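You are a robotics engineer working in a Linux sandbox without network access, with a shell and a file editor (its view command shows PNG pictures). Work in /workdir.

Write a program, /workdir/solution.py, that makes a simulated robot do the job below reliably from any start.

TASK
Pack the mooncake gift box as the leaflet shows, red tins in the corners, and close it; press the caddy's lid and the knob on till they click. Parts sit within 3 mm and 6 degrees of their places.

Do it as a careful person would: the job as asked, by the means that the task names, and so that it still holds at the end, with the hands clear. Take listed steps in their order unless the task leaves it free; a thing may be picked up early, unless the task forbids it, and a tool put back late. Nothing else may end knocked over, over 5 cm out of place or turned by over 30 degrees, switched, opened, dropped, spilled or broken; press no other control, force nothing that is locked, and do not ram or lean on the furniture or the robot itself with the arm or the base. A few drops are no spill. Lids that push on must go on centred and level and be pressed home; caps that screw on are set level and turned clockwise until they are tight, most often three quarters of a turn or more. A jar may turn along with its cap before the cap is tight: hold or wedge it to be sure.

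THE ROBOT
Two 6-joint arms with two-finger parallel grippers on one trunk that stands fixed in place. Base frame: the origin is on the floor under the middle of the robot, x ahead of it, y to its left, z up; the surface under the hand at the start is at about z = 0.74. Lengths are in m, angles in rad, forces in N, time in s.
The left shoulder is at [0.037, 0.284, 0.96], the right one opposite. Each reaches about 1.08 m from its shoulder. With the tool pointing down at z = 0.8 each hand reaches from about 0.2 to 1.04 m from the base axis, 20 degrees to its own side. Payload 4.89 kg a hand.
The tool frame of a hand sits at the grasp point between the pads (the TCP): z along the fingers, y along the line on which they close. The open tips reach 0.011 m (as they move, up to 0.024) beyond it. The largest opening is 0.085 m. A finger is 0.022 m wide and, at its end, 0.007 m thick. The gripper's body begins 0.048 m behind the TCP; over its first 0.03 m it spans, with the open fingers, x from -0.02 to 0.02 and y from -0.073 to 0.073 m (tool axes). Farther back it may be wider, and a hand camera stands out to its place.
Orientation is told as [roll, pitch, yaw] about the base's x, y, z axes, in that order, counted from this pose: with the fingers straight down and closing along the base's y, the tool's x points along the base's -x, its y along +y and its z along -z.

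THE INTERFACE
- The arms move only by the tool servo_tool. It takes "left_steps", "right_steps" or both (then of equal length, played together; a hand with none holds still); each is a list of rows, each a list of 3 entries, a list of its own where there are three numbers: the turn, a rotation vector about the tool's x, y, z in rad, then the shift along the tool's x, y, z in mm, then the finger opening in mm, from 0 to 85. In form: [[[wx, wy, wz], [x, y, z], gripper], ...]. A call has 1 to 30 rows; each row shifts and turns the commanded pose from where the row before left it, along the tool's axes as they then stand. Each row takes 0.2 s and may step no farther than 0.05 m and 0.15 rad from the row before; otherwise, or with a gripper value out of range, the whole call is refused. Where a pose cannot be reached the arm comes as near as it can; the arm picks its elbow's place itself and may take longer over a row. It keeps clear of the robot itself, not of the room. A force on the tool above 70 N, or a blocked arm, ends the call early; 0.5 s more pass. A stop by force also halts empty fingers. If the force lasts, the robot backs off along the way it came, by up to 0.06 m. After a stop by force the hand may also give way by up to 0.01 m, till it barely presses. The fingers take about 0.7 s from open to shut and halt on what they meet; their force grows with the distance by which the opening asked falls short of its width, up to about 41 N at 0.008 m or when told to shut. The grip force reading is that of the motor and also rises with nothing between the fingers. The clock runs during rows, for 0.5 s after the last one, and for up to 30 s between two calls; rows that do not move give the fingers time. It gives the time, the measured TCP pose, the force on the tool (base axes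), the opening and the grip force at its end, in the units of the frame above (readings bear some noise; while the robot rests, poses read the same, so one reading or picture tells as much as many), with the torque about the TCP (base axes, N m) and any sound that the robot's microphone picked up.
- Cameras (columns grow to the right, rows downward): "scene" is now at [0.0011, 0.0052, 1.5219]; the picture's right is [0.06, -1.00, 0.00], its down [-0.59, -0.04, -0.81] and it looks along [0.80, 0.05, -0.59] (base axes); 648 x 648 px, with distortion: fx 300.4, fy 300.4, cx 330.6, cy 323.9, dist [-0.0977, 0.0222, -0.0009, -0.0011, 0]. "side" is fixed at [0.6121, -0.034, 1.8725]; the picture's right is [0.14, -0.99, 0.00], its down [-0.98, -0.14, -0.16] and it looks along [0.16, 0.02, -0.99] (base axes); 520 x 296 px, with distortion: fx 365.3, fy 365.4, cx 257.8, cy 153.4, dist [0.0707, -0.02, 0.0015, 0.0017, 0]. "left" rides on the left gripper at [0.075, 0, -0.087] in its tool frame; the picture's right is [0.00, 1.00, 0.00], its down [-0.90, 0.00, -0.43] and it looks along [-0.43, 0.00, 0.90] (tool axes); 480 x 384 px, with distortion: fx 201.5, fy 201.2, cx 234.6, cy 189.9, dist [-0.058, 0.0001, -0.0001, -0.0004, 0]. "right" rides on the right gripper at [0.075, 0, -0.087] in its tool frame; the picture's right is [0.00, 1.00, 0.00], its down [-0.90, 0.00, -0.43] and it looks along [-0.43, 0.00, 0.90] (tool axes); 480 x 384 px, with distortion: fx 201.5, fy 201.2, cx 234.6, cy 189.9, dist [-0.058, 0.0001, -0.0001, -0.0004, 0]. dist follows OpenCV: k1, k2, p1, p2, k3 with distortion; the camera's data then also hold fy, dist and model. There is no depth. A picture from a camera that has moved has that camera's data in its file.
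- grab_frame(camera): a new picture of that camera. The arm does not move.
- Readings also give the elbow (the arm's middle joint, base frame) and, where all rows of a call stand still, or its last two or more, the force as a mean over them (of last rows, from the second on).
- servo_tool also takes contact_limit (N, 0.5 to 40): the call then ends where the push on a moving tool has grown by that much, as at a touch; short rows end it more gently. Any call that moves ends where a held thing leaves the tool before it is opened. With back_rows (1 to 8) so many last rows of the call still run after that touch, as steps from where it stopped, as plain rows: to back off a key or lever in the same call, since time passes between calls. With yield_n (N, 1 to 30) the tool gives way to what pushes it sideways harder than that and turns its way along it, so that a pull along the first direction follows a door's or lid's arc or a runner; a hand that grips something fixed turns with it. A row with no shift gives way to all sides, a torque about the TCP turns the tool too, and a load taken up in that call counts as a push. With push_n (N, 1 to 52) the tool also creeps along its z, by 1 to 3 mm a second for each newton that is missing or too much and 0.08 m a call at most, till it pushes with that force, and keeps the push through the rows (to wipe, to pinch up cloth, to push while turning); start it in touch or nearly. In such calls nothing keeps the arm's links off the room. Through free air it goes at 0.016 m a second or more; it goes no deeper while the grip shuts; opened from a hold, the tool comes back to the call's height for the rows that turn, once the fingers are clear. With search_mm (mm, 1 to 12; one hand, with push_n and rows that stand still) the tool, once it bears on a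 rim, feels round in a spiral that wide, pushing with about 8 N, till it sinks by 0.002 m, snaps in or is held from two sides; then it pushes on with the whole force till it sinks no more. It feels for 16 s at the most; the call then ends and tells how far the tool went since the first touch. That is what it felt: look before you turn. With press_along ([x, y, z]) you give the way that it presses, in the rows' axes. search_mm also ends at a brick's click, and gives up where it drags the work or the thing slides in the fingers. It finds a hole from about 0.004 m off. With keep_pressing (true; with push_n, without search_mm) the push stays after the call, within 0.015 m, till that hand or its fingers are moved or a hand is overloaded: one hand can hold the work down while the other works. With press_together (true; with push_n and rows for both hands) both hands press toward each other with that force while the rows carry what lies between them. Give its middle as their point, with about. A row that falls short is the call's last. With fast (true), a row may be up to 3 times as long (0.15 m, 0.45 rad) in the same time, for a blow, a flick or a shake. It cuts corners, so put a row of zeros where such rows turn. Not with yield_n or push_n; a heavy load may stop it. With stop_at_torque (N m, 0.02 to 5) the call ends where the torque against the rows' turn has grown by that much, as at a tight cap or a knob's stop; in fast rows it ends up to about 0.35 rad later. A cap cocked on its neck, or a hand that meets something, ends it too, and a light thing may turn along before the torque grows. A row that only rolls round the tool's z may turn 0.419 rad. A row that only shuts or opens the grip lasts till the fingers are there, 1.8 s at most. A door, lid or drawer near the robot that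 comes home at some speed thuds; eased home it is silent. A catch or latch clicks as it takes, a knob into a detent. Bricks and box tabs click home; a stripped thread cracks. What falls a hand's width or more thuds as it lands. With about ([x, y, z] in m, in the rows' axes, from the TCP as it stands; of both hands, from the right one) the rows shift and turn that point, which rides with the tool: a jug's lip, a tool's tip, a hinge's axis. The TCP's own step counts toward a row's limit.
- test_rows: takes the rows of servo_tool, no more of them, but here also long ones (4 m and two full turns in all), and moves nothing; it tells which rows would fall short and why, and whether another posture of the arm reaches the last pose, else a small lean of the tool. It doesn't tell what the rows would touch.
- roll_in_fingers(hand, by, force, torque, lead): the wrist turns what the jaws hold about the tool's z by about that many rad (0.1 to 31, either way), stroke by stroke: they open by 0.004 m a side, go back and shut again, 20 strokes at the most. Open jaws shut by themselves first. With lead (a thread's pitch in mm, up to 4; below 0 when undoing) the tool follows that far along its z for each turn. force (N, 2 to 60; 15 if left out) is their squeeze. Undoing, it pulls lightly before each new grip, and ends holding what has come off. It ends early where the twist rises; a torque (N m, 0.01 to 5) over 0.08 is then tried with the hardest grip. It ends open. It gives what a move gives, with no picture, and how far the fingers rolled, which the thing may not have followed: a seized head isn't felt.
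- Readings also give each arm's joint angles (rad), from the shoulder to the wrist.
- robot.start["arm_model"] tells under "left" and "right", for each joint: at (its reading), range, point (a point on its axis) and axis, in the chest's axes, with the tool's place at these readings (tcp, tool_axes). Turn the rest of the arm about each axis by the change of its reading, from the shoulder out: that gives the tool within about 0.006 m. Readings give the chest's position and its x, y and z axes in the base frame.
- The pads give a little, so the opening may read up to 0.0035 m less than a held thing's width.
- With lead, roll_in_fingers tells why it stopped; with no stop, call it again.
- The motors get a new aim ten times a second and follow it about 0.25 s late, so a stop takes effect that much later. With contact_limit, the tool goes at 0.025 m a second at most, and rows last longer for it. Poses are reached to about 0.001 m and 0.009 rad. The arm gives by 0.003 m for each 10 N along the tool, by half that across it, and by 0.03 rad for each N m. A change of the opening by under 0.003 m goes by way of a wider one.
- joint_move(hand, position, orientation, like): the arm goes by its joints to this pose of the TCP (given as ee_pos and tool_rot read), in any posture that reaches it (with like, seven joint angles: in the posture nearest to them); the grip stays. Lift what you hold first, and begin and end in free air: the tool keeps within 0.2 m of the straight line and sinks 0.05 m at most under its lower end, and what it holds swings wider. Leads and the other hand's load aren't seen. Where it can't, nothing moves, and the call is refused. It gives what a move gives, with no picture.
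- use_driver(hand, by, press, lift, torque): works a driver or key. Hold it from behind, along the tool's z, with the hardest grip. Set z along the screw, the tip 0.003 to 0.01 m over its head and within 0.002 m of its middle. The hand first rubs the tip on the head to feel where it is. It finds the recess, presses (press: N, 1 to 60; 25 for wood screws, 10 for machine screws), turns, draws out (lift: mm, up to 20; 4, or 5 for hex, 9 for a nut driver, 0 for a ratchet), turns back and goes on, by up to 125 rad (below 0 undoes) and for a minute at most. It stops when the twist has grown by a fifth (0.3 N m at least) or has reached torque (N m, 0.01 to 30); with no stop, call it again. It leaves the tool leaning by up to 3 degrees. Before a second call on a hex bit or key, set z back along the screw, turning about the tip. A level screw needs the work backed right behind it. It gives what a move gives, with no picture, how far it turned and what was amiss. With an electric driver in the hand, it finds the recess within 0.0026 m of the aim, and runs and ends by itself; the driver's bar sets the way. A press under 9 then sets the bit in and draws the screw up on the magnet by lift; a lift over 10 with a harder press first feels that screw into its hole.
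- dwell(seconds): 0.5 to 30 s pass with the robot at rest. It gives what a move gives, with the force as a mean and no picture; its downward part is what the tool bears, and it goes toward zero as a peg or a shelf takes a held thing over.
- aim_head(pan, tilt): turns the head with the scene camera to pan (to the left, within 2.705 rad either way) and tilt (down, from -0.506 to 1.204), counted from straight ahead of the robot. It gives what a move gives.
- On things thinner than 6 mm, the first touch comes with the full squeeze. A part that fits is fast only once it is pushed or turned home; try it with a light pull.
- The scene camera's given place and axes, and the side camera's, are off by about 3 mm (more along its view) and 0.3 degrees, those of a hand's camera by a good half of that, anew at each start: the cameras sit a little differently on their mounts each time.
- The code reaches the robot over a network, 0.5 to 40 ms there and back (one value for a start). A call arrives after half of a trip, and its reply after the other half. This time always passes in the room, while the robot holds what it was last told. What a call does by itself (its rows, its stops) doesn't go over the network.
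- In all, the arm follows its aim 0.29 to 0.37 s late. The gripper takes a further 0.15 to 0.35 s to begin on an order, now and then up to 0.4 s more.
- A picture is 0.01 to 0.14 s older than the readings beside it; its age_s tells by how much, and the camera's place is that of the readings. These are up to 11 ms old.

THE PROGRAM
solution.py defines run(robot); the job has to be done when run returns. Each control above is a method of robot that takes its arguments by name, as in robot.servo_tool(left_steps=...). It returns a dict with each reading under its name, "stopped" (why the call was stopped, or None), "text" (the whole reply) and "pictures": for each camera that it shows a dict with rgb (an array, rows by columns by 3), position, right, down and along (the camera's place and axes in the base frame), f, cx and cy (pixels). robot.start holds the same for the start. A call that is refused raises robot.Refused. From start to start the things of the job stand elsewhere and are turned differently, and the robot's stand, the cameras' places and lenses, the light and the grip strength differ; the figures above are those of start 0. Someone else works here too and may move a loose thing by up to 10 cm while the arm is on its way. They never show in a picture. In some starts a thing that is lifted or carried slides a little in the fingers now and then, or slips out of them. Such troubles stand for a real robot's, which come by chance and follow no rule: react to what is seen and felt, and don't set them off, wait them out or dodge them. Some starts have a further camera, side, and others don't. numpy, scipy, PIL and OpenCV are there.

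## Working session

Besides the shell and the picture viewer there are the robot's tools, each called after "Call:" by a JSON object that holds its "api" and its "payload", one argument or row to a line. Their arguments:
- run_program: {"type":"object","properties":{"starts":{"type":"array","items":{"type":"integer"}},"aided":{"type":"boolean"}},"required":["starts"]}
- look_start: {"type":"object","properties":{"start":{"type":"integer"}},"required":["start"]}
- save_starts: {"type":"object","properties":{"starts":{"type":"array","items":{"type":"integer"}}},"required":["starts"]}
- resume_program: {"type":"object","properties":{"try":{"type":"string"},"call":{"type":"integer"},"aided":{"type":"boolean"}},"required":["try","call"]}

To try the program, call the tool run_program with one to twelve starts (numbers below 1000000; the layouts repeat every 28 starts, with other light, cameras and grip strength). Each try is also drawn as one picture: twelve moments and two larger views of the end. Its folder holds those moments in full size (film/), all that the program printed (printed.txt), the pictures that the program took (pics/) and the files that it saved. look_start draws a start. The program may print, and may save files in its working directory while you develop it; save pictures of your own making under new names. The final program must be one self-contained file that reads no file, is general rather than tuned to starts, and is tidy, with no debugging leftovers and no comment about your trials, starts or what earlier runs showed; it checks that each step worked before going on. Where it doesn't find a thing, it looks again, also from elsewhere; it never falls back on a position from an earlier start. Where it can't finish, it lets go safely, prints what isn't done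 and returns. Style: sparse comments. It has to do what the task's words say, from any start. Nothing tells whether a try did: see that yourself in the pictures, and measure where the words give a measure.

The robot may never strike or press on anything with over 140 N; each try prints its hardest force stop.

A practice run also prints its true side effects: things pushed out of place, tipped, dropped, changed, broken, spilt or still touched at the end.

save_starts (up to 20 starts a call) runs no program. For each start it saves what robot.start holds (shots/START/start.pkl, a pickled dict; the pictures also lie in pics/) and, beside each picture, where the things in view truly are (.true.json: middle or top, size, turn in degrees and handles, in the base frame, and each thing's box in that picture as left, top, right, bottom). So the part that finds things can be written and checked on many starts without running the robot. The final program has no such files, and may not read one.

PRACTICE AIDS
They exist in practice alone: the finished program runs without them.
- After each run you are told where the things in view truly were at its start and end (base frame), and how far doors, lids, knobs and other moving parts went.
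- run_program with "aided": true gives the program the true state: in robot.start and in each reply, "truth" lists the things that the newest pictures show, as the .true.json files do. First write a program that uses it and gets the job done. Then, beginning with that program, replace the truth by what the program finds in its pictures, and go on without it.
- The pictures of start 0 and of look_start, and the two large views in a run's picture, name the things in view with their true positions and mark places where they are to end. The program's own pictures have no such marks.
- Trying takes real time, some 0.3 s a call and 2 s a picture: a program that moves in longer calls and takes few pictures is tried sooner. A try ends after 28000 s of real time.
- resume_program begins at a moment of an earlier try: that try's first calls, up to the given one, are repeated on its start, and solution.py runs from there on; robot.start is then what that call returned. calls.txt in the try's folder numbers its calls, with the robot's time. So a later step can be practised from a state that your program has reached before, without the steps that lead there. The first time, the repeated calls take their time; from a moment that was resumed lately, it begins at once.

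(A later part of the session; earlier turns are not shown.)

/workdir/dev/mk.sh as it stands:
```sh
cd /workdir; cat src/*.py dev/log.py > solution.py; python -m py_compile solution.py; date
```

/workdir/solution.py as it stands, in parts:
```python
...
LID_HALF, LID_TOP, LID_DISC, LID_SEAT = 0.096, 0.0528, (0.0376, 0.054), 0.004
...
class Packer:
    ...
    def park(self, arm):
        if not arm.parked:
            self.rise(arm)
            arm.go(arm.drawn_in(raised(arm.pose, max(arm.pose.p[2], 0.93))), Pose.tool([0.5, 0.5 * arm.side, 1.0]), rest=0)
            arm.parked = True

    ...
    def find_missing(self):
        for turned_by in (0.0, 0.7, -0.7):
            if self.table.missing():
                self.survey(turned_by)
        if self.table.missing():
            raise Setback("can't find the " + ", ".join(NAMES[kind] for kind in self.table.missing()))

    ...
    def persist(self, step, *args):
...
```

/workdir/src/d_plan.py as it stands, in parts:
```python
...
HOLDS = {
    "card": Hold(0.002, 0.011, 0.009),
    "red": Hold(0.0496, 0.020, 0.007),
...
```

```bash
cd /workdir && cat src/e_job.py
```

```text
# ---------------------------------------------------------------- the job

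SURVEY = {"left": [(0.76, 0.12, 0.0), (0.76, 0.42, 0.0), (0.92, 0.42, 0.15), (0.88, 0.12, 0.15)],
          "right": [(0.78, -0.42, 0.0), (0.78, -0.15, 0.0), (0.92, -0.15, 0.25), (0.95, -0.42, 0.25)]}
LENS_VIEWS = [(0.0, 0.21, 0.0), (-2.4, 0.14, 0.0), (-1.2, 0.12, 0.1), (0.0, 0.14, 0.5), (1.2, 0.12, 0.1), (2.4, 0.14, 0.0)]
SLOTS = [Pose.flat([0, side * PITCH / 2, BOX_FLOOR]) for side in (-1, 1)] + [
    Pose.flat([side * PITCH / 2, 0, BOX_FLOOR], np.pi / 2) for side in (1, -1)]
# Pitch of a divider, and its low corner's shift from the wall and height, as it goes in.
ROCKING = [(0.07, 0.001, 0.034), (0.07, 0.001, 0.024), (0.07, -0.002, 0.024), (0.0, -0.002, 0.022), (0.0, -0.001, 0.022)]
CELLS = {"red": [(1, 1), (1, -1), (-1, 1), (-1, -1)], "blue": [(1, 0), (0, 1), (0, -1), (-1, 0)], "tea": [(0, 0)]}
NAMES = {"box": "box", "lid": "box lid", "card": "divider", "red": "red tin", "blue": "blue tin", "caddy": "caddy",
         "cap": "caddy's lid", "tea": "closed caddy", "knob": "knob"}


class Setback(Exception):
    """A step did not go as planned."""


class Load:
    """A part in the fingers: held is its pose in the tool's frame, source the place it came from."""

    def __init__(self, kind, plan, source):
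        self.kind, self.plan, self.source = kind, plan, source
        self.arm = plan.arm
        self.held = self.arm.pose.inverse() @ source

    @property
    def pose(self):
        return self.arm.pose @ self.held

    def tool_for(self, pose):
        return pose @ self.held.inverse()


def fits_fingers(kind, width):
    return -min(0.004, HOLDS[kind].width / 2) < width - HOLDS[kind].width < 0.004


class Packer:
    def __init__(self, robot):
        self.arms = [Arm(robot, "left"), Arm(robot, "right")]
        self.table = Table()
        self.packed = []
        self.load = None
        self.box_yaw = 0.0

    # ---- moving and looking

    def rise(self, arm):
        lift = CARRY - (self.load.pose.p[2] if self.load and self.load.arm is arm else arm.pose.p[2] - 0.032)
        if lift > 0.01:
            arm.go(arm.pose.shifted(lift * Z), stride=0.02, rest=0)

    def park(self, arm):
        if not arm.parked:
            self.rise(arm)
            arm.go(arm.drawn_in(raised(arm.pose, max(arm.pose.p[2], 0.93))), Pose.tool([0.5, 0.5 * arm.side, 1.0]), rest=0)
            arm.parked = True

    def travel(self, arm, goal):
        self.park(self.arms[arm is self.arms[0]])
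        self.rise(arm)
        arm.parked = False
        stopped = arm.go(arm.drawn_in(goal), rest=3)
        self.check_hold()
        if stopped:
            raise Setback("the arm was stopped on its way")

    def look(self, arm, goal, wanted=None):
        self.travel(arm, goal)
        view = arm.snap()
        if self.load:
            self.measure_load(view)
            view = view.without([corners(self.load.kind, self.load.pose)])
        self.table.update(view, wanted, self.contents())
        return view

    def survey(self, turned_by=0.0):
        views = []
        for arm in self.arms:
            for x, y, tilt in SURVEY[arm.hand]:
                holding = self.load and self.load.arm is arm
                arm.opening = arm.opening if holding else WIDE
                self.travel(arm, Pose.tool([x, y, 0.99], turned_by, tilt))
                views.append(arm.snap().without([corners(self.load.kind, self.load.pose)] if holding else []))
        self.table.recognise(views)

    def find_missing(self):
        for turned_by in (0.0, 0.7, -0.7):
            if self.table.missing():
                self.survey(turned_by)
        if self.table.missing():
            raise Setback("can't find the " + ", ".join(NAMES[kind] for kind in self.table.missing()))

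    def one(self, kind):
        if not self.table.all(kind):
            raise Setback(f"lost sight of the {NAMES[kind]}")
        thing = self.table.all(kind)[0]
        if kind == "box":
            self.box_yaw += wrap(thing.pose.yaw - self.box_yaw, np.pi / 2)
            thing.pose = Pose.flat(thing.pose.p, self.box_yaw)
        return thing

    def contents(self):
        return [Thing(kind, self.one("box").pose @ seat) for kind, seat in self.packed] if self.table.all("box") else []

    def others(self, *but):
        return [thing for thing in self.table.things if thing not in but] + self.contents()

    def calibrate(self, arm):
        """Finds how the camera sits on the hand from views of the box."""
        box, views = self.one("box"), []
        for yaw, height, tilt in LENS_VIEWS:
            self.travel(arm, Pose.tool(box.pose.p + height * Z, arm.bearing(box.pose.p) + yaw, tilt))
            views.append(arm.snap())
        found = fit(views, box_outline, box.pose, SLIDE_TURN, (10, 7, 4, 3, 2, 2), free_mount=True)
        if min(fit([view], box_outline, found.pose, 0 * SLIDE, (2,)).support for view in views) < 0.6:
            self.table.things.remove(box)
            raise Setback("the box has moved")
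        arm.lens, box.pose = views[0].tool.inverse() @ views[0].eye, found.pose

    # ---- handling parts

    def check_hold(self):
        if self.load and not fits_fingers(self.load.kind, self.load.arm.width):
            load, self.load = self.load, None
            self.table.counts[load.kind] += 1
            raise Setback(f"the {NAMES[load.kind]} slipped out of the fingers")

    def measure_load(self, view):
        load = self.load
        across = view.tool.R[:, 1]
        ways = [np.r_[np.cross(across, Z), 0, 0, 0], np.r_[across, 0, 0, 0]]
        ways += {"card": [np.r_[0, 0, 0, Z]], "lid": list(ANY_WAY[2:])}.get(load.kind, [np.r_[Z, 0, 0, 0], np.r_[0, 0, 0, across]])
        found = fit([view], KINDS[load.kind].outline, load.pose, np.array(ways))
        if found.support > 0.6 and load.kind != "knob":
            load.held = view.tool.inverse() @ found.pose
        return found

    def pick(self, thing, plan):
        arm, hold, expected = plan.arm, HOLDS[thing.kind], thing.pose
        arm.opening = hold.width + 2 * hold.room
        self.look(arm, raised(spun(expected, plan.first_turn)) @ plan.grip, thing)
        site = spun(thing.pose, plan.first_turn)
        goal = site @ plan.grip
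        if thing not in self.table.things or apart(site.p, expected.p) > 0.015:
            raise Setback(f"the {NAMES[thing.kind]} has moved")
        if clearance(goal, arm.opening, self.others(thing)) < 0:
            raise Setback(f"no room for the fingers at the {NAMES[thing.kind]}")
        arm.go(raised(site) @ plan.grip)
        if arm.feel(goal.p - arm.pose.p, 4, stride=0.005):
            raise Setback(f"the fingers touched something at the {NAMES[thing.kind]}")
        arm.settle(goal)
        if not fits_fingers(thing.kind, arm.grip(hold.width - 0.008)):
            arm.grip(hold.width + 2 * hold.room)
            raise Setback(f"the fingers missed the {NAMES[thing.kind]}")
        self.table.remove(thing)
        self.load = Load(thing.kind, plan, site)
        self.look(arm, raised(site) @ plan.grip)

    def lower(self, seat, entry, limit, beyond=0.004):
        """Lowers the load from this height over its seat till it touches; returns the height that is left."""
        load = self.load
        arm, goal = load.arm, load.tool_for(seat)
        arm.go(load.tool_for(raised(seat, max(load.pose.p[2], seat.p[2] + entry))), goal.shifted(entry * Z))
        arm.settle(goal.shifted(entry * Z))
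        self.check_hold()
        arm.feel(-(entry + beyond) * Z, limit)
        return arm.pose.p[2] - goal.p[2]

    def release(self):
        arm = self.load.arm
        arm.grip(HOLDS[self.load.kind].width + (0.016 if self.load.kind == "card" else 0.007))
        self.load = None
        self.rise(arm)

    def put_down(self, site):
        kind = self.load.kind
        self.travel(self.load.arm, self.load.tool_for(raised(site)))
        self.lower(site, 0.05, 4)
        self.release()
        self.table.add(Thing(kind, site))

    def plan(self, thing, base, seat):
        return plan_move(self.arms, thing.kind, thing.pose, base.pose @ seat, self.others(thing), base)

    def bring(self, thing, base, seat):
        plan = self.plan(thing, base, seat)
        if plan is None:
            raise Setback(f"can't reach the {NAMES[thing.kind]} and its place with one arm")
        self.pick(thing, plan)

    def aim(self, base_kind, seat):
        """Carries the load to over its base and looks there; returns the seat in the load's best turn."""
        load = self.load
        for _ in range(3):
            self.find_missing()
            base = self.one(base_kind)
            expected = base.pose
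            cost, angle = best_turn(load.arm, load.kind, released(load.kind, expected @ seat), load.plan.grip,
                                    HOLDS[load.kind].width + 0.007, self.others(base))
            if cost == np.inf:
                break
            over = Pose(expected.p, expected.R @ spun(seat, angle).R) @ Pose.flat(0.02 * (load.kind == "card") * X)
            self.look(load.arm, raised(over, CARRY + 0.02 * (base_kind != "box")) @ load.plan.grip, base)
            if base in self.table.things and apart(base.pose.p, expected.p) < 0.015:
                return self.one(base_kind).pose @ spun(seat, angle)
        raise Setback(f"the {NAMES[base_kind]} has moved")

    def see_packed(self, arm, kind, seat):
        box = self.one("box")
        view = self.look(arm, raised(Pose(box.pose.p, arm.pose.R), 0.92), box)
        self.packed.append((kind, seat))

    # ---- the steps

    def sort_dividers(self):
        cards = self.table.all("card")
        middle = Pose.flat(np.mean([card.pose.p for card in cards], axis=0), cards[0].pose.yaw)
        self.table.things = [thing for thing in self.table.things if thing.kind != "rack"] + [Thing("rack", middle)]
        arm = min(self.arms, key=lambda arm: apart(arm.base, middle.p))
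        view = self.look(arm, Pose.tool(middle.p + 0.16 * Z, wrap(middle.yaw, np.pi)))
        return sorted(self.table.all("card"), key=lambda card: -np.mean(notches(view, card.pose) or [0]))

    def rock_in(self, seat):
        """Enters one end of a divider, slides it to the wall and lowers the other end; returns whether both are in."""
        load, corner = self.load, -CARD[0] * X
        arm = load.arm
        path = [load.tool_for(seat @ Pose(corner + [along, 0, height], turn(-pitch * Y)) @ Pose.flat(-corner))
                for pitch, along, height in ROCKING]
        arm.go(load.tool_for(raised(seat)), path[0].shifted(0.006 * Z), path[0])
        arm.settle(path[0])
        self.check_hold()
        stopped = arm.play(arm.rows(path[1:], 0.002, 0.02), contact_limit=14)
        arm.play(arm.still(4))
        return not stopped and abs(arm.torque @ seat.R[:, 1]) < 0.12 and arm.force[2] < 2.5

    def level_divider(self, seat):
        """Presses a divider on the box's rim, which sets it straight in the fingers."""
        load = self.load
        self.lower(seat @ Pose.flat([0, PITCH / 4, BOX_RIM - BOX_FLOOR]), 0.02, 9)
        load.held = load.arm.pose.inverse() @ Pose.flat([*load.pose.p[:2], TABLE + BOX_RIM], load.pose.yaw)

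    def insert_divider(self, slot):
        card = self.sort_dividers()[0] if len(self.packed) < 2 else min(self.table.all("card"), key=lambda card: card.pose.p[0])
        self.bring(card, self.one("box"), slot)
        arm = self.load.arm
        for _ in range(4):
            seat = self.aim("box", slot)
            if self.rock_in(seat):
                break
            self.level_divider(self.aim("box", slot))
        else:
            raise Setback("the divider doesn't go in")
        arm.feel(-0.026 * Z, 7)
        log('   seated', _mm(seat.local(self.load.pose.p)))
        self.release()
        self.see_packed(arm, "card", slot)

    def pack(self, kind):
        seats = [Pose.flat([a * PITCH, b * PITCH, BOX_FLOOR]) for a, b in CELLS[kind]]
        seats = seats[sum(packed == kind for packed, _ in self.packed):]
        box, parts = self.one("box"), self.table.all(kind)
        plans = [[self.plan(part, box, seat) for part in parts] for seat in seats]
        choice = linear_sum_assignment([[plan.cost ** 2 if plan else 4.0 for plan in row] for row in plans])[1][0]
        self.bring(parts[choice], box, seats[0])
        arm, seat = self.load.arm, self.aim("box", seats[0])
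        if self.lower(released(kind, seat), 0.038 + 0.012 * (kind == "tea"), 5, 0.004 * (kind == "tea")) > 0.006:
            raise Setback(f"the {NAMES[kind]} doesn't go in")
        self.release()
        self.see_packed(arm, kind, seats[0])

    def press_on(self, kind, base_kind, height):
        base = self.one(base_kind)
        self.bring(self.one(kind), base, Pose.flat(height * Z))
        arm, seat = self.load.arm, self.aim(base_kind, Pose.flat(height * Z))
        base = self.one(base_kind)
        arm.grip(0.0)
        left = self.lower(seat, 0.016, 3)
        for limit in (10, 16, 22):
            if not arm.clicked:
                arm.feel(-0.014 * Z, limit, stride=0.002)
        if not arm.clicked:
            raise Setback(f"the {NAMES[kind]} doesn't click")
        self.release()
        return base

    def close_caddy(self):
        caddy = self.press_on("cap", "caddy", CAP_SEAT)
        self.table.remove(caddy)
        self.table.add(Thing("tea", caddy.pose))

    def close_box(self):
        box, lid, seat = self.one("box"), self.one("lid"), Pose.flat(LID_SEAT * Z)
        plan = self.plan(lid, box, seat)
        arm = plan.arm
        self.look(arm, Pose.tool(box.pose.p + 0.16 * Z, arm.bearing(box.pose.p), 0.2), box)
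        self.pick(lid, plan)
        seat = self.one("box").pose @ spun(seat, plan.last_turn)
        self.look(arm, self.load.tool_for(raised(seat)))
        if self.lower(seat, 0.055, 6) > 0.006:
            raise Setback("the lid doesn't go on")
        self.release()
        self.travel(arm, arm.pose.shifted(0.08 * Z))
        arm.snap()

    def persist(self, step, *args):
        for _ in range(4):
            try:
                self.find_missing()
                step(*args)
                return True
            except Setback as setback:
                print(f"Trying again: {setback}.")
                if self.load:
                    self.put_down(self.load.source)
        return False

    def work(self):
        steps = [(f"set up the {arm.hand} camera", self.calibrate, arm) for arm in self.arms]
        steps += [(f"insert divider {k + 1}", self.insert_divider, slot) for k, slot in enumerate(SLOTS)]
        steps += [(f"pack {kind} tin {k + 1}", self.pack, kind) for kind in ("red", "blue") for k in range(4)]
        steps += [("close the caddy", self.close_caddy), ("pack the caddy", self.pack, "tea"),
                  ("press the knob on", self.press_on, "knob", "lid", LID_TOP), ("close the box", self.close_box)]
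        while steps and self.persist(*steps[0][1:]):
            steps.pop(0)
        for arm in self.arms:
            self.park(arm)
        print("Not done: " + ", ".join(step[0] for step in steps) + "." if steps else "The box is packed and closed.")


def run(robot):
    Packer(robot).work()
```

```bash
cd /workdir && sh dev/mk.sh && ls
```

```text
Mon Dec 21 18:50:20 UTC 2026
__pycache__
dev
pics
runs
shots
solution.py
src
start0
```

Call:
{"api": "run_program", "payload": {
  "starts": [0,3,5]
}}

```text
start 0: the program ran to its end; ended at 117 s after 54 calls; force stops 0; side effects: none; picture: runs/016_start0/film.png
truly, at the start (base frame, m): 
truly, at the end (base frame, m): 
Trying again: can't reach the divider and its place with one arm.
Trying again: can't reach the divider and its place with one arm.
Trying again: can't reach the divider and its place with one arm.
Trying again: can't reach the divider and its place with one arm.
Not done: insert divider 1, insert divider 2, insert divider 3, insert divider 4, pack red tin 1, pack red tin 2, pack red tin 3, pack red tin 4, pack blue tin 1, pack blue tin 2, pack blue tin 3, pack blue tin 4, close the caddy, pack the caddy, press the knob on, close the box.

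start 3: the program ran to its end; ended at 114 s after 53 calls; force stops 0; side effects: none; picture: runs/016_start3/film.png
truly, at the start (base frame, m): mooncake box base middle [0.88, 0.181, 0.758], turned 180.0 degrees; slotted card divider middle [0.653, -0.148, 0.759], turned -91.0 degrees; slotted card divider middle [0.689, -0.148, 0.759], turned -91.0 degrees; slotted card divider middle [0.725, -0.149, 0.759], turned -91.0 degrees; slotted card divider middle [0.761, -0.149, 0.759], turned -91.0 degrees; lotus mooncake tin middle [0.917, -0.029, 0.762], turned -127.0 degrees; lotus mooncake tin middle [0.87, -0.362, 0.762], turned 47.0 degrees; lotus mooncake tin middle [0.857, -0.119, 0.762], turned -22.0 degrees; lotus mooncake tin middle [0.94, -0.145, 0.762], turned 12.0 degrees; bean mooncake tin middle [0.676, 0.052, 0.762], turned -29.0 degrees; bean mooncake tin middle [0.771, -0.299, 0.762], turned -132.0 degrees; bean mooncake tin middle [0.997, -0.241, 0.762], turned 114.0 degrees; bean mooncake tin middle [0.975, -0.335, 0.762], turned -139.0 degrees; tea caddy middle [0.814, -0.009, 0.76], turned -108.0 degrees; mooncake box lid middle [0.886, 0.485, 0.771], turned 150.0 degrees; tea caddy lid middle [0.694, 0.287, 0.746], turned -65.0 degrees
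truly, at the end (base frame, m): mooncake box base middle [0.88, 0.181, 0.758], turned 180.0 degrees; slotted card divider middle [0.653, -0.148, 0.759], turned -91.0 degrees; slotted card divider middle [0.689, -0.148, 0.759], turned -91.0 degrees; slotted card divider middle [0.725, -0.149, 0.759], turned -91.0 degrees; slotted card divider middle [0.761, -0.149, 0.759], turned -91.0 degrees; lotus mooncake tin middle [0.917, -0.029, 0.762], turned -127.0 degrees; lotus mooncake tin middle [0.87, -0.362, 0.762], turned 47.0 degrees; lotus mooncake tin middle [0.857, -0.119, 0.762], turned -22.0 degrees; lotus mooncake tin middle [0.94, -0.145, 0.762], turned 12.0 degrees; bean mooncake tin middle [0.676, 0.052, 0.762], turned -29.0 degrees; bean mooncake tin middle [0.771, -0.299, 0.762], turned -132.0 degrees; bean mooncake tin middle [0.997, -0.241, 0.762], turned 114.0 degrees; bean mooncake tin middle [0.975, -0.335, 0.762], turned -139.0 degrees; tea caddy middle [0.814, -0.009, 0.76], turned -108.0 degrees; mooncake box lid middle [0.886, 0.485, 0.771], turned 150.0 degrees; tea caddy lid middle [0.694, 0.287, 0.746], turned -65.0 degrees
Trying again: can't reach the divider and its place with one arm.
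Trying again: can't reach the divider and its place with one arm.
Trying again: can't reach the divider and its place with one arm.
Trying again: can't reach the divider and its place with one arm.
Not done: insert divider 1, insert divider 2, insert divider 3, insert divider 4, pack red tin 1, pack red tin 2, pack red tin 3, pack red tin 4, pack blue tin 1, pack blue tin 2, pack blue tin 3, pack blue tin 4, close the caddy, pack the caddy, press the knob on, close the box.

start 5: the program ran to its end; ended at 116 s after 53 calls; force stops 0; side effects: none; picture: runs/016_start5/film.png
truly, at the start (base frame, m): 
truly, at the end (base frame, m): 
Trying again: can't reach the divider and its place with one arm.
Trying again: can't reach the divider and its place with one arm.
Trying again: can't reach the divider and its place with one arm.
Trying again: can't reach the divider and its place with one arm.
Not done: insert divider 1, insert divider 2, insert divider 3, insert divider 4, pack red tin 1, pack red tin 2, pack red tin 3, pack red tin 4, pack blue tin 1, pack blue tin 2, pack blue tin 3, pack blue tin 4, close the caddy, pack the caddy, press the knob on, close the box.
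```

```bash
cd /workdir && sed -i 's/"card": Hold(0.002, 0.011, 0.009)/"card": Hold(0.002, 0.0125, 0.009)/' src/d_plan.py && cat dev/plans.py && cat dev/x2.py && ls dev && timeout 500 python dev/plans.py 2>&1 | tail -30
```

```text
from lib import *
import time
class Rb: start={'chest position':[0,0,.96],'left_width':.085,'right_width':.085}
arms=[Arm(Rb,'left'),Arm(Rb,'right')]
f=lambda p:'--' if p is None else '%s%.1f%s'%(p.arm.hand[0],p.grip.angles[1],'o' if p.grip.p[0]<-0.04 else '')
for fn in sorted(glob.glob('layout*.pk'),key=lambda s:int(s[6:-3])):
    T=[Thing(k,Pose.flat(p,y)) for k,p,y in pickle.load(open(fn,'rb'))]; t0=time.time()
    get=lambda k:[t for t in T if t.kind==k]
    box=get('box')[0].pose; box=Pose.flat(box.p,wrap(box.yaw,np.pi/2)); T.remove(get('box')[0]); B=Thing('box',box)
    print(fn,box.p[:2].round(2),round(box.yaw,2),end=' cards ')
    slots=[box@Pose.flat([0,s*PITCH/2,BOX_FLOOR]) for s in(-1,1)]+[box@Pose.flat([s*PITCH/2,0,BOX_FLOOR],np.pi/2) for s in (1,-1)]
    for c,s in zip(sorted(get('card'),key=lambda t:t.pose.p[0]),slots):
        T.remove(c); print(f(plan_move(arms,'card',c.pose,s,T)),end=' ')
    for kind,cells in (('red',[(1,1),(1,-1),(-1,1),(-1,-1)]),('blue',[(1,0),(0,1),(0,-1),(-1,0)])):
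        print('|',end=' ')
        for c in cells:
            s=box@Pose.flat([c[0]*PITCH,c[1]*PITCH,BOX_FLOOR])
            ps=[(plan_move(arms,kind,t.pose,s,[u for u in T if u is not t]),t) for t in get(kind)]
            ok=[p for p in ps if p[0]]
            p,t=max(ok,key=lambda a:(a[0].arm.hand=='right',a[0].cost)) if ok else ps[0]
            print(f(p)+'/%d'%len(ok),end=' '); T.remove(t); T.append(Thing('in'*0+'tea',s))
    cap,caddy,knob,lid=[get(k)[0] for k in('cap','caddy','knob','lid')]
    oth=lambda *a:[u for u in T if u not in a]
    print('|',f(plan_move(arms,'cap',cap.pose,caddy.pose.shifted(CAP_SEAT*Z),oth(cap,caddy)+[B])),f(plan_move(arms,'tea',caddy.pose,box.shifted(BOX_FLOOR*Z),oth(cap,caddy))),f(plan_move(arms,'knob',knob.pose,lid.pose.shifted(LID_TOP*Z),oth(knob,lid,cap,caddy)+[B])),f(plan_move(arms,'lid',lid.pose,box,[])),round(time.time()-t0,1))

def run(robot):
    P = Packer(robot)
    P.find_missing()
    cards = sorted(P.table.all('card'), key=lambda c: c.pose.p[0])
    plans = [P.plan(c, P.one('box'), s) for c, s in zip(cards, SLOTS)]
    for a in {p.arm for p in plans[:3]}: P.calibrate(a)
    def rocked(s, pitch, along, height):
        corner = -CARD[0] * X
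        return s @ Pose(corner + [along, 0, height], turn(-pitch * Y)) @ Pose.flat(-corner)
    def see():
        P.look(arm, P.load.tool_for(raised(seat())), P.one('box'))
    def level():
        s = seat() @ Pose.flat([0, 0.014, 0])
        g = P.load.tool_for(s)
        arm.go(g.shifted(0.05 * Z)); arm.feel(-0.03 * Z, 9, 0.003)
        z = arm.pose.p[2] - g.p[2]
        print('     levelled at', round(z * 1000, 1))
        p = P.load.pose
        P.load.held = arm.pose.inverse() @ Pose.flat([*p.p[:2], TABLE + BOX_RIM], p.yaw)
        see()
    def trial(dx, dy, dw, keep=False):
        s = seat(); b0 = P.one('box').pose; h0 = P.load.held
        t = s @ Pose.flat([dx / 1000, dy / 1000, 0], dw / 1000)
        path = [P.load.tool_for(rocked(t, *k)) for k in [(0.07, 0.0015, 0.034), (0.07, 0.0015, 0.024), (0.07, -0.002, 0.024), (0, -0.002, 0.022), (0, -0.001, 0.016), (0, -0.001, -0.003)]]
        arm.go(path[0].shifted(0.006 * Z), path[0]); arm.settle(path[0])
        e = rocked(s, 0.07, 0.0015, 0.034).inverse() @ P.load.pose
        arm.play(arm.rows(path[1:], 0.002, 0.02), contact_limit=14)
        e1 = s.inverse() @ P.load.pose; left = e1.p[2]
        F, T = arm.force, arm.reply[arm.hand + '_ft_torque']
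        if keep and left < 0.002:
            print('kept', _mm(left)); return True
        arm.go(arm.pose.shifted((0.04 - left) * Z), stride=0.01)
        see()
        d = h0.inverse() @ P.load.held; b = s.inverse() @ seat()
        print((dx, dy, dw), 'start', _mm(e.p[:2]), _mm(e.yaw), 'end', _mm(e1.p[:2]), _mm(e1.yaw), 'LEFT', _mm(left), 'F', F, 'T', T, 'inhand', _mm(d.p[:2]), _mm(d.yaw), 'box', _mm(b.p[:2]), _mm(b.yaw))
        if left > 0.002 and (abs(d.p[0]) > 0.0005 or left < 0.026): level()
    offs = [(0, 0, 0), (0, 1.2, 0), (0, -1.2, 0), (0, -2, 0), (0, 0, 12), (0, 0, -18), (1.5, 0, 0), (-1.5, 0, 0), (0, 1, -10), (1, -1, -8), (-1, 1, 8), (2.2, 0, 0), (-2.2, 0, 0)]
    for k in range(3):
        P.bring(cards[k], P.one('box'), SLOTS[k]); arm = P.load.arm
        slot = spun(SLOTS[k], P.load.plan.last_turn)
        seat = lambda: P.one('box').pose @ slot
        print('card', k, arm.hand, P.load.plan.grip.angles)
        if k != 1:
            for o in offs: trial(*o)
        for _ in range(3):
            if trial(0, 0, 0, True): break
        P.release(); P.packed.append(('card', SLOTS[k]))
a.txt
b.txt
ba0.py
ba1.py
ba2.py
ba3.py
base.py
cal.pk
det.py
dims.py
dims2.py
ex1.py
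ex2.py
ex3.py
ex4.py
layout0.pk
layout1.pk
layout11.pk
layout12.pk
layout13.pk
layout2.pk
layout4.pk
layout5.pk
layout6.pk
layout7.pk
layout8.pk
layout9.pk
lib.py
log.py
map.py
masks.py
mk.sh
mont.py
mounts0.pk
mounts1.pk
ortho.py
plans.py
q0.npy
t.py
t1.py
t2.py
t3.py
tools.py
vis0.py
x1.py
x2.py
```

```bash
cd /workdir && cat > dev/x3.py <<'E'

def run(robot):
    P = Packer(robot)
    P.find_missing()
    for a in P.arms: P.persist(P.calibrate, a)
    for st in [(P.close_caddy,), (P.pack, 'tea'), (P.press_on, 'knob', 'lid', LID_TOP), (P.close_box,)]:
        P.persist(*st)
    for a in P.arms: P.park(a)
E
cat src/*.py dev/log.py dev/x3.py > solution.py
```

```text
(no output)
```

Call:
{"api": "run_program", "payload": {
  "starts": [3,6,7]
}}

```text
start 3: the program ran to its end; ended at 223 s after 123 calls; force stops 0; side effects: none; picture: runs/017_start3/film.png
truly, at the start (base frame, m): mooncake box base middle [0.88, 0.181, 0.758], turned 180.0 degrees; slotted card divider middle [0.653, -0.148, 0.759], turned -91.0 degrees; slotted card divider middle [0.689, -0.148, 0.759], turned -91.0 degrees; slotted card divider middle [0.725, -0.149, 0.759], turned -91.0 degrees; slotted card divider middle [0.761, -0.149, 0.759], turned -91.0 degrees; lotus mooncake tin middle [0.917, -0.029, 0.762], turned -127.0 degrees; lotus mooncake tin middle [0.87, -0.362, 0.762], turned 47.0 degrees; lotus mooncake tin middle [0.857, -0.119, 0.762], turned -22.0 degrees; lotus mooncake tin middle [0.94, -0.145, 0.762], turned 12.0 degrees; bean mooncake tin middle [0.676, 0.052, 0.762], turned -29.0 degrees; bean mooncake tin middle [0.771, -0.299, 0.762], turned -132.0 degrees; bean mooncake tin middle [0.997, -0.241, 0.762], turned 114.0 degrees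; bean mooncake tin middle [0.975, -0.335, 0.762], turned -139.0 degrees; tea caddy middle [0.814, -0.009, 0.76], turned -108.0 degrees; mooncake box lid middle [0.886, 0.485, 0.771], turned 150.0 degrees; tea caddy lid middle [0.694, 0.287, 0.746], turned -65.0 degrees
truly, at the end (base frame, m): mooncake box base middle [0.88, 0.181, 0.758], turned 180.0 degrees; slotted card divider middle [0.653, -0.148, 0.759], turned -91.0 degrees; slotted card divider middle [0.689, -0.148, 0.759], turned -91.0 degrees; slotted card divider middle [0.725, -0.149, 0.759], turned -91.0 degrees; slotted card divider middle [0.761, -0.149, 0.759], turned -91.0 degrees; lotus mooncake tin middle [0.917, -0.029, 0.762], turned -127.0 degrees; lotus mooncake tin middle [0.87, -0.362, 0.762], turned 47.0 degrees; lotus mooncake tin middle [0.857, -0.119, 0.762], turned -22.0 degrees; lotus mooncake tin middle [0.94, -0.145, 0.762], turned 12.0 degrees; bean mooncake tin middle [0.676, 0.052, 0.762], turned -29.0 degrees; bean mooncake tin middle [0.771, -0.299, 0.762], turned -132.0 degrees; bean mooncake tin middle [0.997, -0.241, 0.762], turned 114.0 degrees; bean mooncake tin middle [0.975, -0.335, 0.762], turned -139.0 degrees; tea caddy middle [0.879, 0.182, 0.767], turned -92.0 degrees; mooncake box lid middle [0.882, 0.183, 0.775], turned 90.0 degrees; tea caddy lid middle [0.879, 0.182, 0.785], turned -65.0 degrees

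start 6: the program ran to its end; ended at 242 s after 126 calls; force stops 0; side effects: none; picture: runs/017_start6/film.png
truly, at the start (base frame, m): 
truly, at the end (base frame, m):

start 7: the program ran to its end; ended at 240 s after 128 calls; force stops 0; side effects: none; picture: runs/017_start7/film.png
truly, at the start (base frame, m): 
truly, at the end (base frame, m):
```

```bash
cd /workdir && for s in 3 6 7; do echo == $s; cut -c1-220 runs/017_start$s/log.txt | grep -v survey; done; ls runs/017_start6 | head -50
```

```text
== 3
  26.6 STEP calibrate []
  72.6 STEP calibrate []
 100.0 STEP close_caddy []
 100.0  pick cap left tilt -0.0 cost 0.00 grip [0.0, 0.0, 23.1]
 109.5    see v021 cap [694.6, 287.4] d [0.5, -0.4] dyaw 0.0 
 114.3    feel 4 asked -73.8 went [0.2, -1.4, -73.3] False F [-0.3, 1.0, 0.2] T [-0.02, 0.02, 0.02]
 117.5    grip 41.4 -> 49.0 23.2
 120.3    inhand v022 cap d [-0.2, 0.5, 1.0] rot [-0.0, -2.6, 0.0] sup 1.00 seen 0.69 w 49.0
 123.2    inhand v023 cap d [0.2, -0.0, -0.3] rot [-0.0, -8.4, 0.0] sup 1.00 seen 0.69 w 49.0
 123.2    see v023 caddy [814.0, -8.9] d [1.4, 0.1] dyaw 0.0 
 124.2    grip 0.0 -> 49.0 23.3
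 129.1    feel 3 asked -20.0 went [0.4, -0.2, -13.8] True F [-0.5, -0.7, 1.1] T [-0.04, 0.03, 0.02]
 129.1    lower left 1.9 off [0.2, 0.1] rot [1.0, 0.0, -1.2]
 130.8   !! left stopped in row 6 (left hand): the force on the tool changed by as much as was asked; the commanded pose now lies on the row's line, as far along as the tool got ['heard: snap'] at [814.4, -9.0, 794.8] w 
 130.8    feel 10 asked -14.0 went [-0.1, 0.2, -1.0] True F [-0.2, 0.3, -0.5] T [0.0, -0.02, -0.01]
 131.9    grip 56.4 -> 57.1 0.1
 133.1 STEP pack ['tea']
 133.1  pick tea left tilt -0.0 cost 0.00 grip [0.0, 0.0, 54.6]
 134.8    see v024 tea [813.1, -8.3] d [-0.8, 0.6] dyaw 0.0 
 139.8    feel 4 asked -74.0 went [-0.2, 1.0, -73.4] False F [-0.6, 0.1, 0.6] T [0.0, 0.02, 0.0]
 142.9    grip 41.4 -> 49.1 21.1
 145.7    inhand v025 tea d [0.2, -0.3, -0.6] rot [-0.5, 85.3, 0.0] sup 1.00 seen 0.74 w 49.1
 148.4    inhand v026 tea d [0.0, 0.0, 0.1] rot [0.0, -7.5, 0.0] sup 1.00 seen 0.74 w 49.1
 148.4    see v026 box [880.5, 181.3] d [-0.6, -0.7] dyaw 0.7 
 155.9    feel 5 asked -54.0 went [1.0, -0.1, -49.3] True F [0.9, 0.3, 0.6] T [0.01, -0.01, 0.02]
 155.9    lower left 0.7 off [0.8, 0.7] rot [2.0, 2.9, -3.6]
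 157.3    grip 56.4 -> 56.0 0.1
 160.1    see v027 box [880.4, 181.5] d [-0.2, 0.2] dyaw 0.8 
 160.1 STEP press_on ['knob', 'lid']
 160.1  pick knob left tilt -0.0 cost 0.01 grip [0.0, 0.0, 32.0]
 162.4    see v028 knob [711.0, 220.1] d [0.9, 0.3] dyaw 0.0 
 167.3    feel 4 asked -74.7 went [-0.6, -0.3, -75.8] False F [0.7, -0.3, 0.7] T [0.0, 0.0, 0.01]
 170.5    grip 14.0 -> 22.0 23.3
 173.3    inhand v029 knob d [-1.8, 0.4, -0.9] rot [0.6, 257.3, -0.5] sup 1.00 seen 0.52 w 22.0
 176.2    inhand v030 knob d [-3.6, 0.4, 2.3] rot [0.5, 219.8, -0.4] sup 1.00 seen 0.50 w 22.0
 176.2    see v030 lid [885.4, 485.5] d [0.5, 0.7] dyaw 2.8 
 177.1    grip 0.0 -> 22.0 23.7
 181.8   !! left stopped in row 7 (left hand): the force on the tool changed by as much as was asked; the commanded pose now lies on the row's line, as far along as the tool got ['heard: snap'] at [885.6, 485.3, 825.8] w
 181.8    feel 3 asked -20.0 went [0.2, -0.3, -14.8] True F [0.1, -0.1, -1.5] T [0.0, -0.02, 0.0]
 181.8    lower left 1.1 off [-0.1, -0.4] rot [-3.0, 4.0, 1.8]
 183.0    grip 29.0 -> 28.8 0.1
 183.8 STEP close_box []
 186.6    see v031 box [880.5, 181.5] d [0.2, 0.1] dyaw -1.3 
 186.6  pick lid left tilt -0.0 cost 0.04 grip [0.0, 0.0, 84.8]
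 189.5    see v032 lid [884.9, 485.6] d [-0.5, 0.1] dyaw 0.1 
 194.4    feel 4 asked -74.5 went [1.0, -0.4, -74.9] False F [0.1, 0.1, 0.5] T [0.02, 0.0, 0.0]
 199.9    grip 14.0 -> 21.4 15.9
 202.7    inhand v033 lid d [-0.4, 0.1, 0.9] rot [-1.3, 0.4, 1.2] sup 1.00 seen 0.57 w 21.4
 205.8    inhand v034 lid d [0.0, -0.0, -0.0] rot [-0.2, -0.5, 0.1] sup 1.00 seen 0.57 w 21.4
 216.2    feel 6 asked -59.0 went [0.0, -0.7, -53.6] True F [-1.1, -0.7, 0.0] T [0.01, -0.02, -0.02]
 216.2    lower left 0.8 off [1.0, 0.1] rot [-1.6, -2.3, -2.5]
 217.4    grip 29.0 -> 29.0 0.1
== 6
  27.2 STEP calibrate []
  75.0 STEP calibrate []
 102.9 STEP close_caddy []
 102.9  pick cap left tilt -0.0 cost 0.00 grip [0.0, 0.0, 23.1]
 112.3    see v021 cap [678.1, 251.6] d [0.5, -0.2] dyaw 0.0 
 117.5    feel 4 asked -74.4 went [-0.3, 0.0, -74.4] False F [1.2, -1.0, 0.2] T [-0.01, 0.05, 0.0]
 118.8    grip 41.4 -> 49.3 28.2
 121.8    inhand v022 cap d [0.1, 0.1, 0.4] rot [0.0, 2.4, -0.0] sup 1.00 seen 0.69 w 49.3
 124.7    inhand v023 cap d [0.1, 0.0, -0.1] rot [-0.0, -3.9, 0.0] sup 0.97 seen 0.69 w 49.3
 124.7    see v023 caddy [686.9, 4.3] d [1.1, -0.4] dyaw 0.0 
 126.5    grip 0.0 -> 49.3 36.7
 131.7    feel 3 asked -20.0 went [-0.4, 0.0, -14.2] True F [-0.4, -0.2, 2.1] T [-0.02, -0.02, -0.02]
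 131.7    lower left 1.8 off [-0.5, 0.0] rot [-2.0, -1.5, 1.8]
 133.3   !! left stopped in row 5 (left hand): the force on the tool changed by as much as was asked; the commanded pose now lies on the row's line, as far along as the tool got ['heard: snap'] at [686.3, 5.0, 795.3] w 0
 133.3    feel 10 asked -14.0 went [0.1, 0.0, -1.3] True F [0.0, 0.8, 0.2] T [-0.01, -0.03, 0.04]
 134.6    grip 56.4 -> 57.0 0.0
 135.9 STEP pack ['tea']
 135.9  pick tea left tilt -0.0 cost 0.01 grip [0.0, 0.0, 54.6]
 137.7    see v024 tea [686.2, 4.6] d [-0.6, 0.3] dyaw 0.0 
 142.9    feel 4 asked -73.8 went [-0.8, -0.2, -72.3] False F [0.3, 0.4, -0.8] T [-0.01, -0.02, -0.01]
 149.5    grip 41.4 -> 49.3 28.5
 152.6    inhand v025 tea d [0.5, -0.3, -0.5] rot [0.0, 44.7, 0.1] sup 1.00 seen 0.74 w 49.3
 155.1    inhand v026 tea d [-0.0, -0.0, -0.5] rot [0.0, 27.0, 0.1] sup 1.00 seen 0.74 w 49.3
 155.1    see v026 box [851.8, 107.8] d [-0.9, -0.7] dyaw 0.5 
 164.3    feel 5 asked -54.0 went [1.4, 0.1, -50.2] False F [-0.2, -1.1, 5.1] T [0.02, 0.09, 0.03]
 164.3    lower left -0.3 off [1.1, 0.3] rot [1.0, 3.7, -3.2]
 166.1    grip 56.4 -> 56.9 0.0
 169.1    see v027 box [851.6, 107.8] d [-0.2, 0.1] dyaw 0.4 
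 169.1 STEP press_on ['knob', 'lid']
 169.1  pick knob left tilt -0.0 cost 0.01 grip [0.0, 0.0, 32.0]
 172.8    see v028 knob [696.6, 503.8] d [0.3, 0.1] dyaw 0.0 
 178.0    feel 4 asked -74.4 went [-1.6, -0.8, -74.2] False F [0.0, 0.2, 1.0] T [0.03, -0.01, -0.02]
 184.8    grip 14.0 -> 21.8 29.4
 187.8    inhand v029 knob d [-0.6, -0.3, -1.5] rot [0.5, 169.7, -0.3] sup 1.00 seen 0.52 w 21.8
 190.2    inhand v030 knob d [-2.6, -0.5, 1.5] rot [0.6, 186.1, -0.4] sup 1.00 seen 0.52 w 21.8
 190.2    see v030 lid [855.1, 454.2] d [-0.4, -0.4] dyaw 4.7 
 192.0    grip 0.0 -> 21.8 36.4
 196.7    feel 3 asked -20.0 went [-0.1, 0.9, -8.3] True F [0.4, 0.5, 0.0] T [0.0, 0.01, 0.02]
 196.7    lower left 7.5 off [-0.3, 0.8] rot [4.0, -1.0, 4.0]
 199.1   !! left stopped in row 8 (left hand): the force on the tool changed by as much as was asked; the commanded pose now lies on the row's line, as far along as the tool got ['heard: snap'] at [853.1, 453.8, 825.2] w
 199.1    feel 10 asked -14.0 went [-1.1, -0.8, -6.9] True F [0.6, -0.4, 1.3] T [-0.01, -0.03, -0.01]
 200.9    grip 29.0 -> 29.0 0.1
 202.1 STEP close_box []
 205.3    see v031 box [851.8, 107.5] d [0.3, -0.3] dyaw 0.3 
 205.3  pick lid left tilt -0.0 cost 0.04 grip [0.0, 0.0, 84.8]
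 208.5    see v032 lid [853.2, 454.0] d [-1.9, -0.2] dyaw -0.3 
 213.6    feel 4 asked -73.9 went [-1.2, 0.0, -72.9] False F [0.5, -1.0, 0.0] T [0.04, 0.0, -0.01]
 217.4    grip 14.0 -> 21.5 29.1
 220.4    inhand v033 lid d [0.7, -0.2, 0.5] rot [0.9, 1.2, -1.3] sup 1.00 seen 0.57 w 21.5
 223.6    inhand v034 lid d [0.1, -0.0, 0.1] rot [-0.2, -2.1, -0.6] sup 0.97 seen 0.57 w 21.5
 234.7    feel 6 asked -59.0 went [0.3, -0.8, -54.6] True F [0.2, 0.2, 0.9] T [0.04, -0.02, -0.02]
 234.7    lower left 0.8 off [1.0, 0.2] rot [-0.1, -1.3, -4.0]
 236.0    grip 29.0 -> 29.7 0.0
== 7
  25.3 STEP calibrate []
  70.8 STEP calibrate []
  98.2 STEP close_caddy []
  98.2  pick cap left tilt -0.0 cost 0.01 grip [0.0, 0.0, 23.1]
 106.9    see v021 cap [715.2, 409.9] d [0.9, 1.7] dyaw 0.0 
 111.8    feel 4 asked -74.0 went [-1.0, 0.0, -73.9] False F [-0.4, -0.7, -0.3] T [0.01, 0.02, 0.0]
 117.8    grip 41.4 -> 49.3 39.2
 120.6    inhand v022 cap d [-0.4, 0.3, 0.8] rot [0.0, 3.5, 0.0] sup 1.00 seen 0.71 w 49.3
 124.5    inhand v023 cap d [0.1, -0.1, -0.3] rot [-0.0, -2.9, -0.0] sup 1.00 seen 0.71 w 49.3
 124.5    see v023 caddy [655.3, -76.5] d [-2.4, 3.3] dyaw 0.0 
 125.5    grip 0.0 -> 49.3 39.2
 130.4    feel 3 asked -20.0 went [1.5, 0.0, -14.5] True F [-1.2, -0.6, 1.1] T [0.01, 0.0, 0.0]
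 130.4    lower left 1.7 off [0.9, 1.0] rot [-2.0, -2.4, -2.6]
 131.9   !! left stopped in row 5 (left hand): the force on the tool changed by as much as was asked; the commanded pose now lies on the row's line, as far along as the tool got ['heard: snap'] at [656.8, -76.1, 795.1] w
 131.9    feel 10 asked -14.0 went [0.2, 0.0, -1.2] True F [-0.3, 0.1, -0.4] T [0.0, 0.01, 0.03]
 133.1    grip 56.4 -> 57.2 0.2
 134.3 STEP pack ['tea']
 134.3  pick tea right tilt -0.0 cost 0.00 grip [0.0, 0.0, 54.6]
 142.5    see v024 tea [656.7, -76.3] d [1.4, 0.2] dyaw 0.0 
 147.5    feel 4 asked -73.3 went [-0.4, 0.1, -72.8] False F [0.3, 0.2, 0.1] T [0.0, 0.02, 0.02]
 152.3    grip 41.4 -> 49.3 39.1
 155.2    inhand v025 tea d [0.4, -0.0, -0.6] rot [0.2, 43.2, -0.1] sup 1.00 seen 0.74 w 49.3
 157.6    inhand v026 tea d [0.0, -0.0, -0.1] rot [0.0, 7.2, -0.0] sup 1.00 seen 0.74 w 49.3
 157.6    see v026 box [829.8, -50.1] d [-0.1, -0.2] dyaw -0.6 
 165.3    feel 5 asked -54.0 went [1.7, 1.2, -50.0] True F [1.0, 0.5, 1.8] T [-0.01, -0.01, 0.01]
 165.3    lower left -0.1 off [1.9, 0.5] rot [-1.0, 5.4, 1.2]
 166.5    grip 56.4 -> 56.3 0.0
 169.3    see v027 box [829.7, -50.0] d [-0.0, 0.1] dyaw -1.1 
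 169.3 STEP press_on ['knob', 'lid']
 169.3  pick knob left tilt -0.0 cost 0.01 grip [0.0, 0.0, 32.0]
 177.2    see v028 knob [764.1, 140.8] d [0.3, -0.7] dyaw 0.0 
 182.1    feel 4 asked -74.2 went [-0.1, -0.3, -71.6] False F [-0.9, -0.2, -0.6] T [-0.03, 0.02, -0.01]
 188.3    grip 14.0 -> 21.8 38.2
 191.1    inhand v029 knob d [-2.2, -0.6, 2.2] rot [-0.1, 44.0, 0.1] sup 1.00 seen 0.48 w 21.8
 193.4    inhand v030 knob d [-3.6, -0.8, 1.9] rot [-0.9, 310.7, 0.6] sup 1.00 seen 0.48 w 21.8
 193.4    see v030 lid [923.3, 234.9] d [2.1, 0.1] dyaw 7.7 
 194.3    grip 0.0 -> 21.8 39.1
 199.1   !! left stopped in row 7 (left hand): the force on the tool changed by as much as was asked; the commanded pose now lies on the row's line, as far along as the tool got ['heard: snap'] at [922.4, 234.9, 826.9] w
 199.1    feel 3 asked -20.0 went [0.0, 0.0, -15.2] True F [-0.2, -1.0, -1.1] T [0.02, -0.01, 0.03]
 199.1    lower left 0.8 off [-0.2, 0.4] rot [2.0, 4.0, 3.5]
 200.5    grip 29.0 -> 29.1 0.0
 201.3 STEP close_box []
 204.3    see v031 box [830.2, -49.9] d [0.4, 0.0] dyaw 8.0 
 204.3  pick lid left tilt 0.1 cost 0.11 grip [-0.6, -1.1, 85.8]
 207.2    see v032 lid [923.9, 235.1] d [0.6, 0.2] dyaw -0.1 
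 212.2    feel 4 asked -73.7 went [-0.3, -0.2, -72.9] False F [-0.4, -0.2, 0.0] T [0.01, 0.01, -0.02]
 215.6    grip 14.0 -> 21.7 39.1
 218.4    inhand v033 lid d [-0.3, 0.4, 0.7] rot [1.4, 3.0, -0.5] sup 0.96 seen 0.57 w 21.7
 221.2    inhand v034 lid d [0.0, -0.0, -0.0] rot [-1.0, 0.0, 0.4] sup 0.96 seen 0.57 w 21.7
 231.8    feel 6 asked -59.0 went [0.1, 0.7, -55.1] True F [0.8, 1.3, -0.2] T [0.02, 0.05, 0.01]
 231.8    lower left 0.6 off [-1.1, 0.4] rot [2.2, 2.1, -1.2]
 233.0    grip 29.0 -> 29.1 0.1
calls.txt
film
film.png
log.txt
pics
printed.txt
solution.py
v001.pkl
v002.pkl
v003.pkl
v004.pkl
v005.pkl
v006.pkl
v007.pkl
v008.pkl
v009.pkl
v010.pkl
v011.pkl
v012.pkl
v013.pkl
v014.pkl
v015.pkl
v016.pkl
v017.pkl
v018.pkl
v019.pkl
v020.pkl
v021.pkl
v022.pkl
v023.pkl
v024.pkl
v025.pkl
v026.pkl
v027.pkl
v028.pkl
v029.pkl
v030.pkl
v031.pkl
v032.pkl
v033.pkl
v034.pkl
v035.pkl
```

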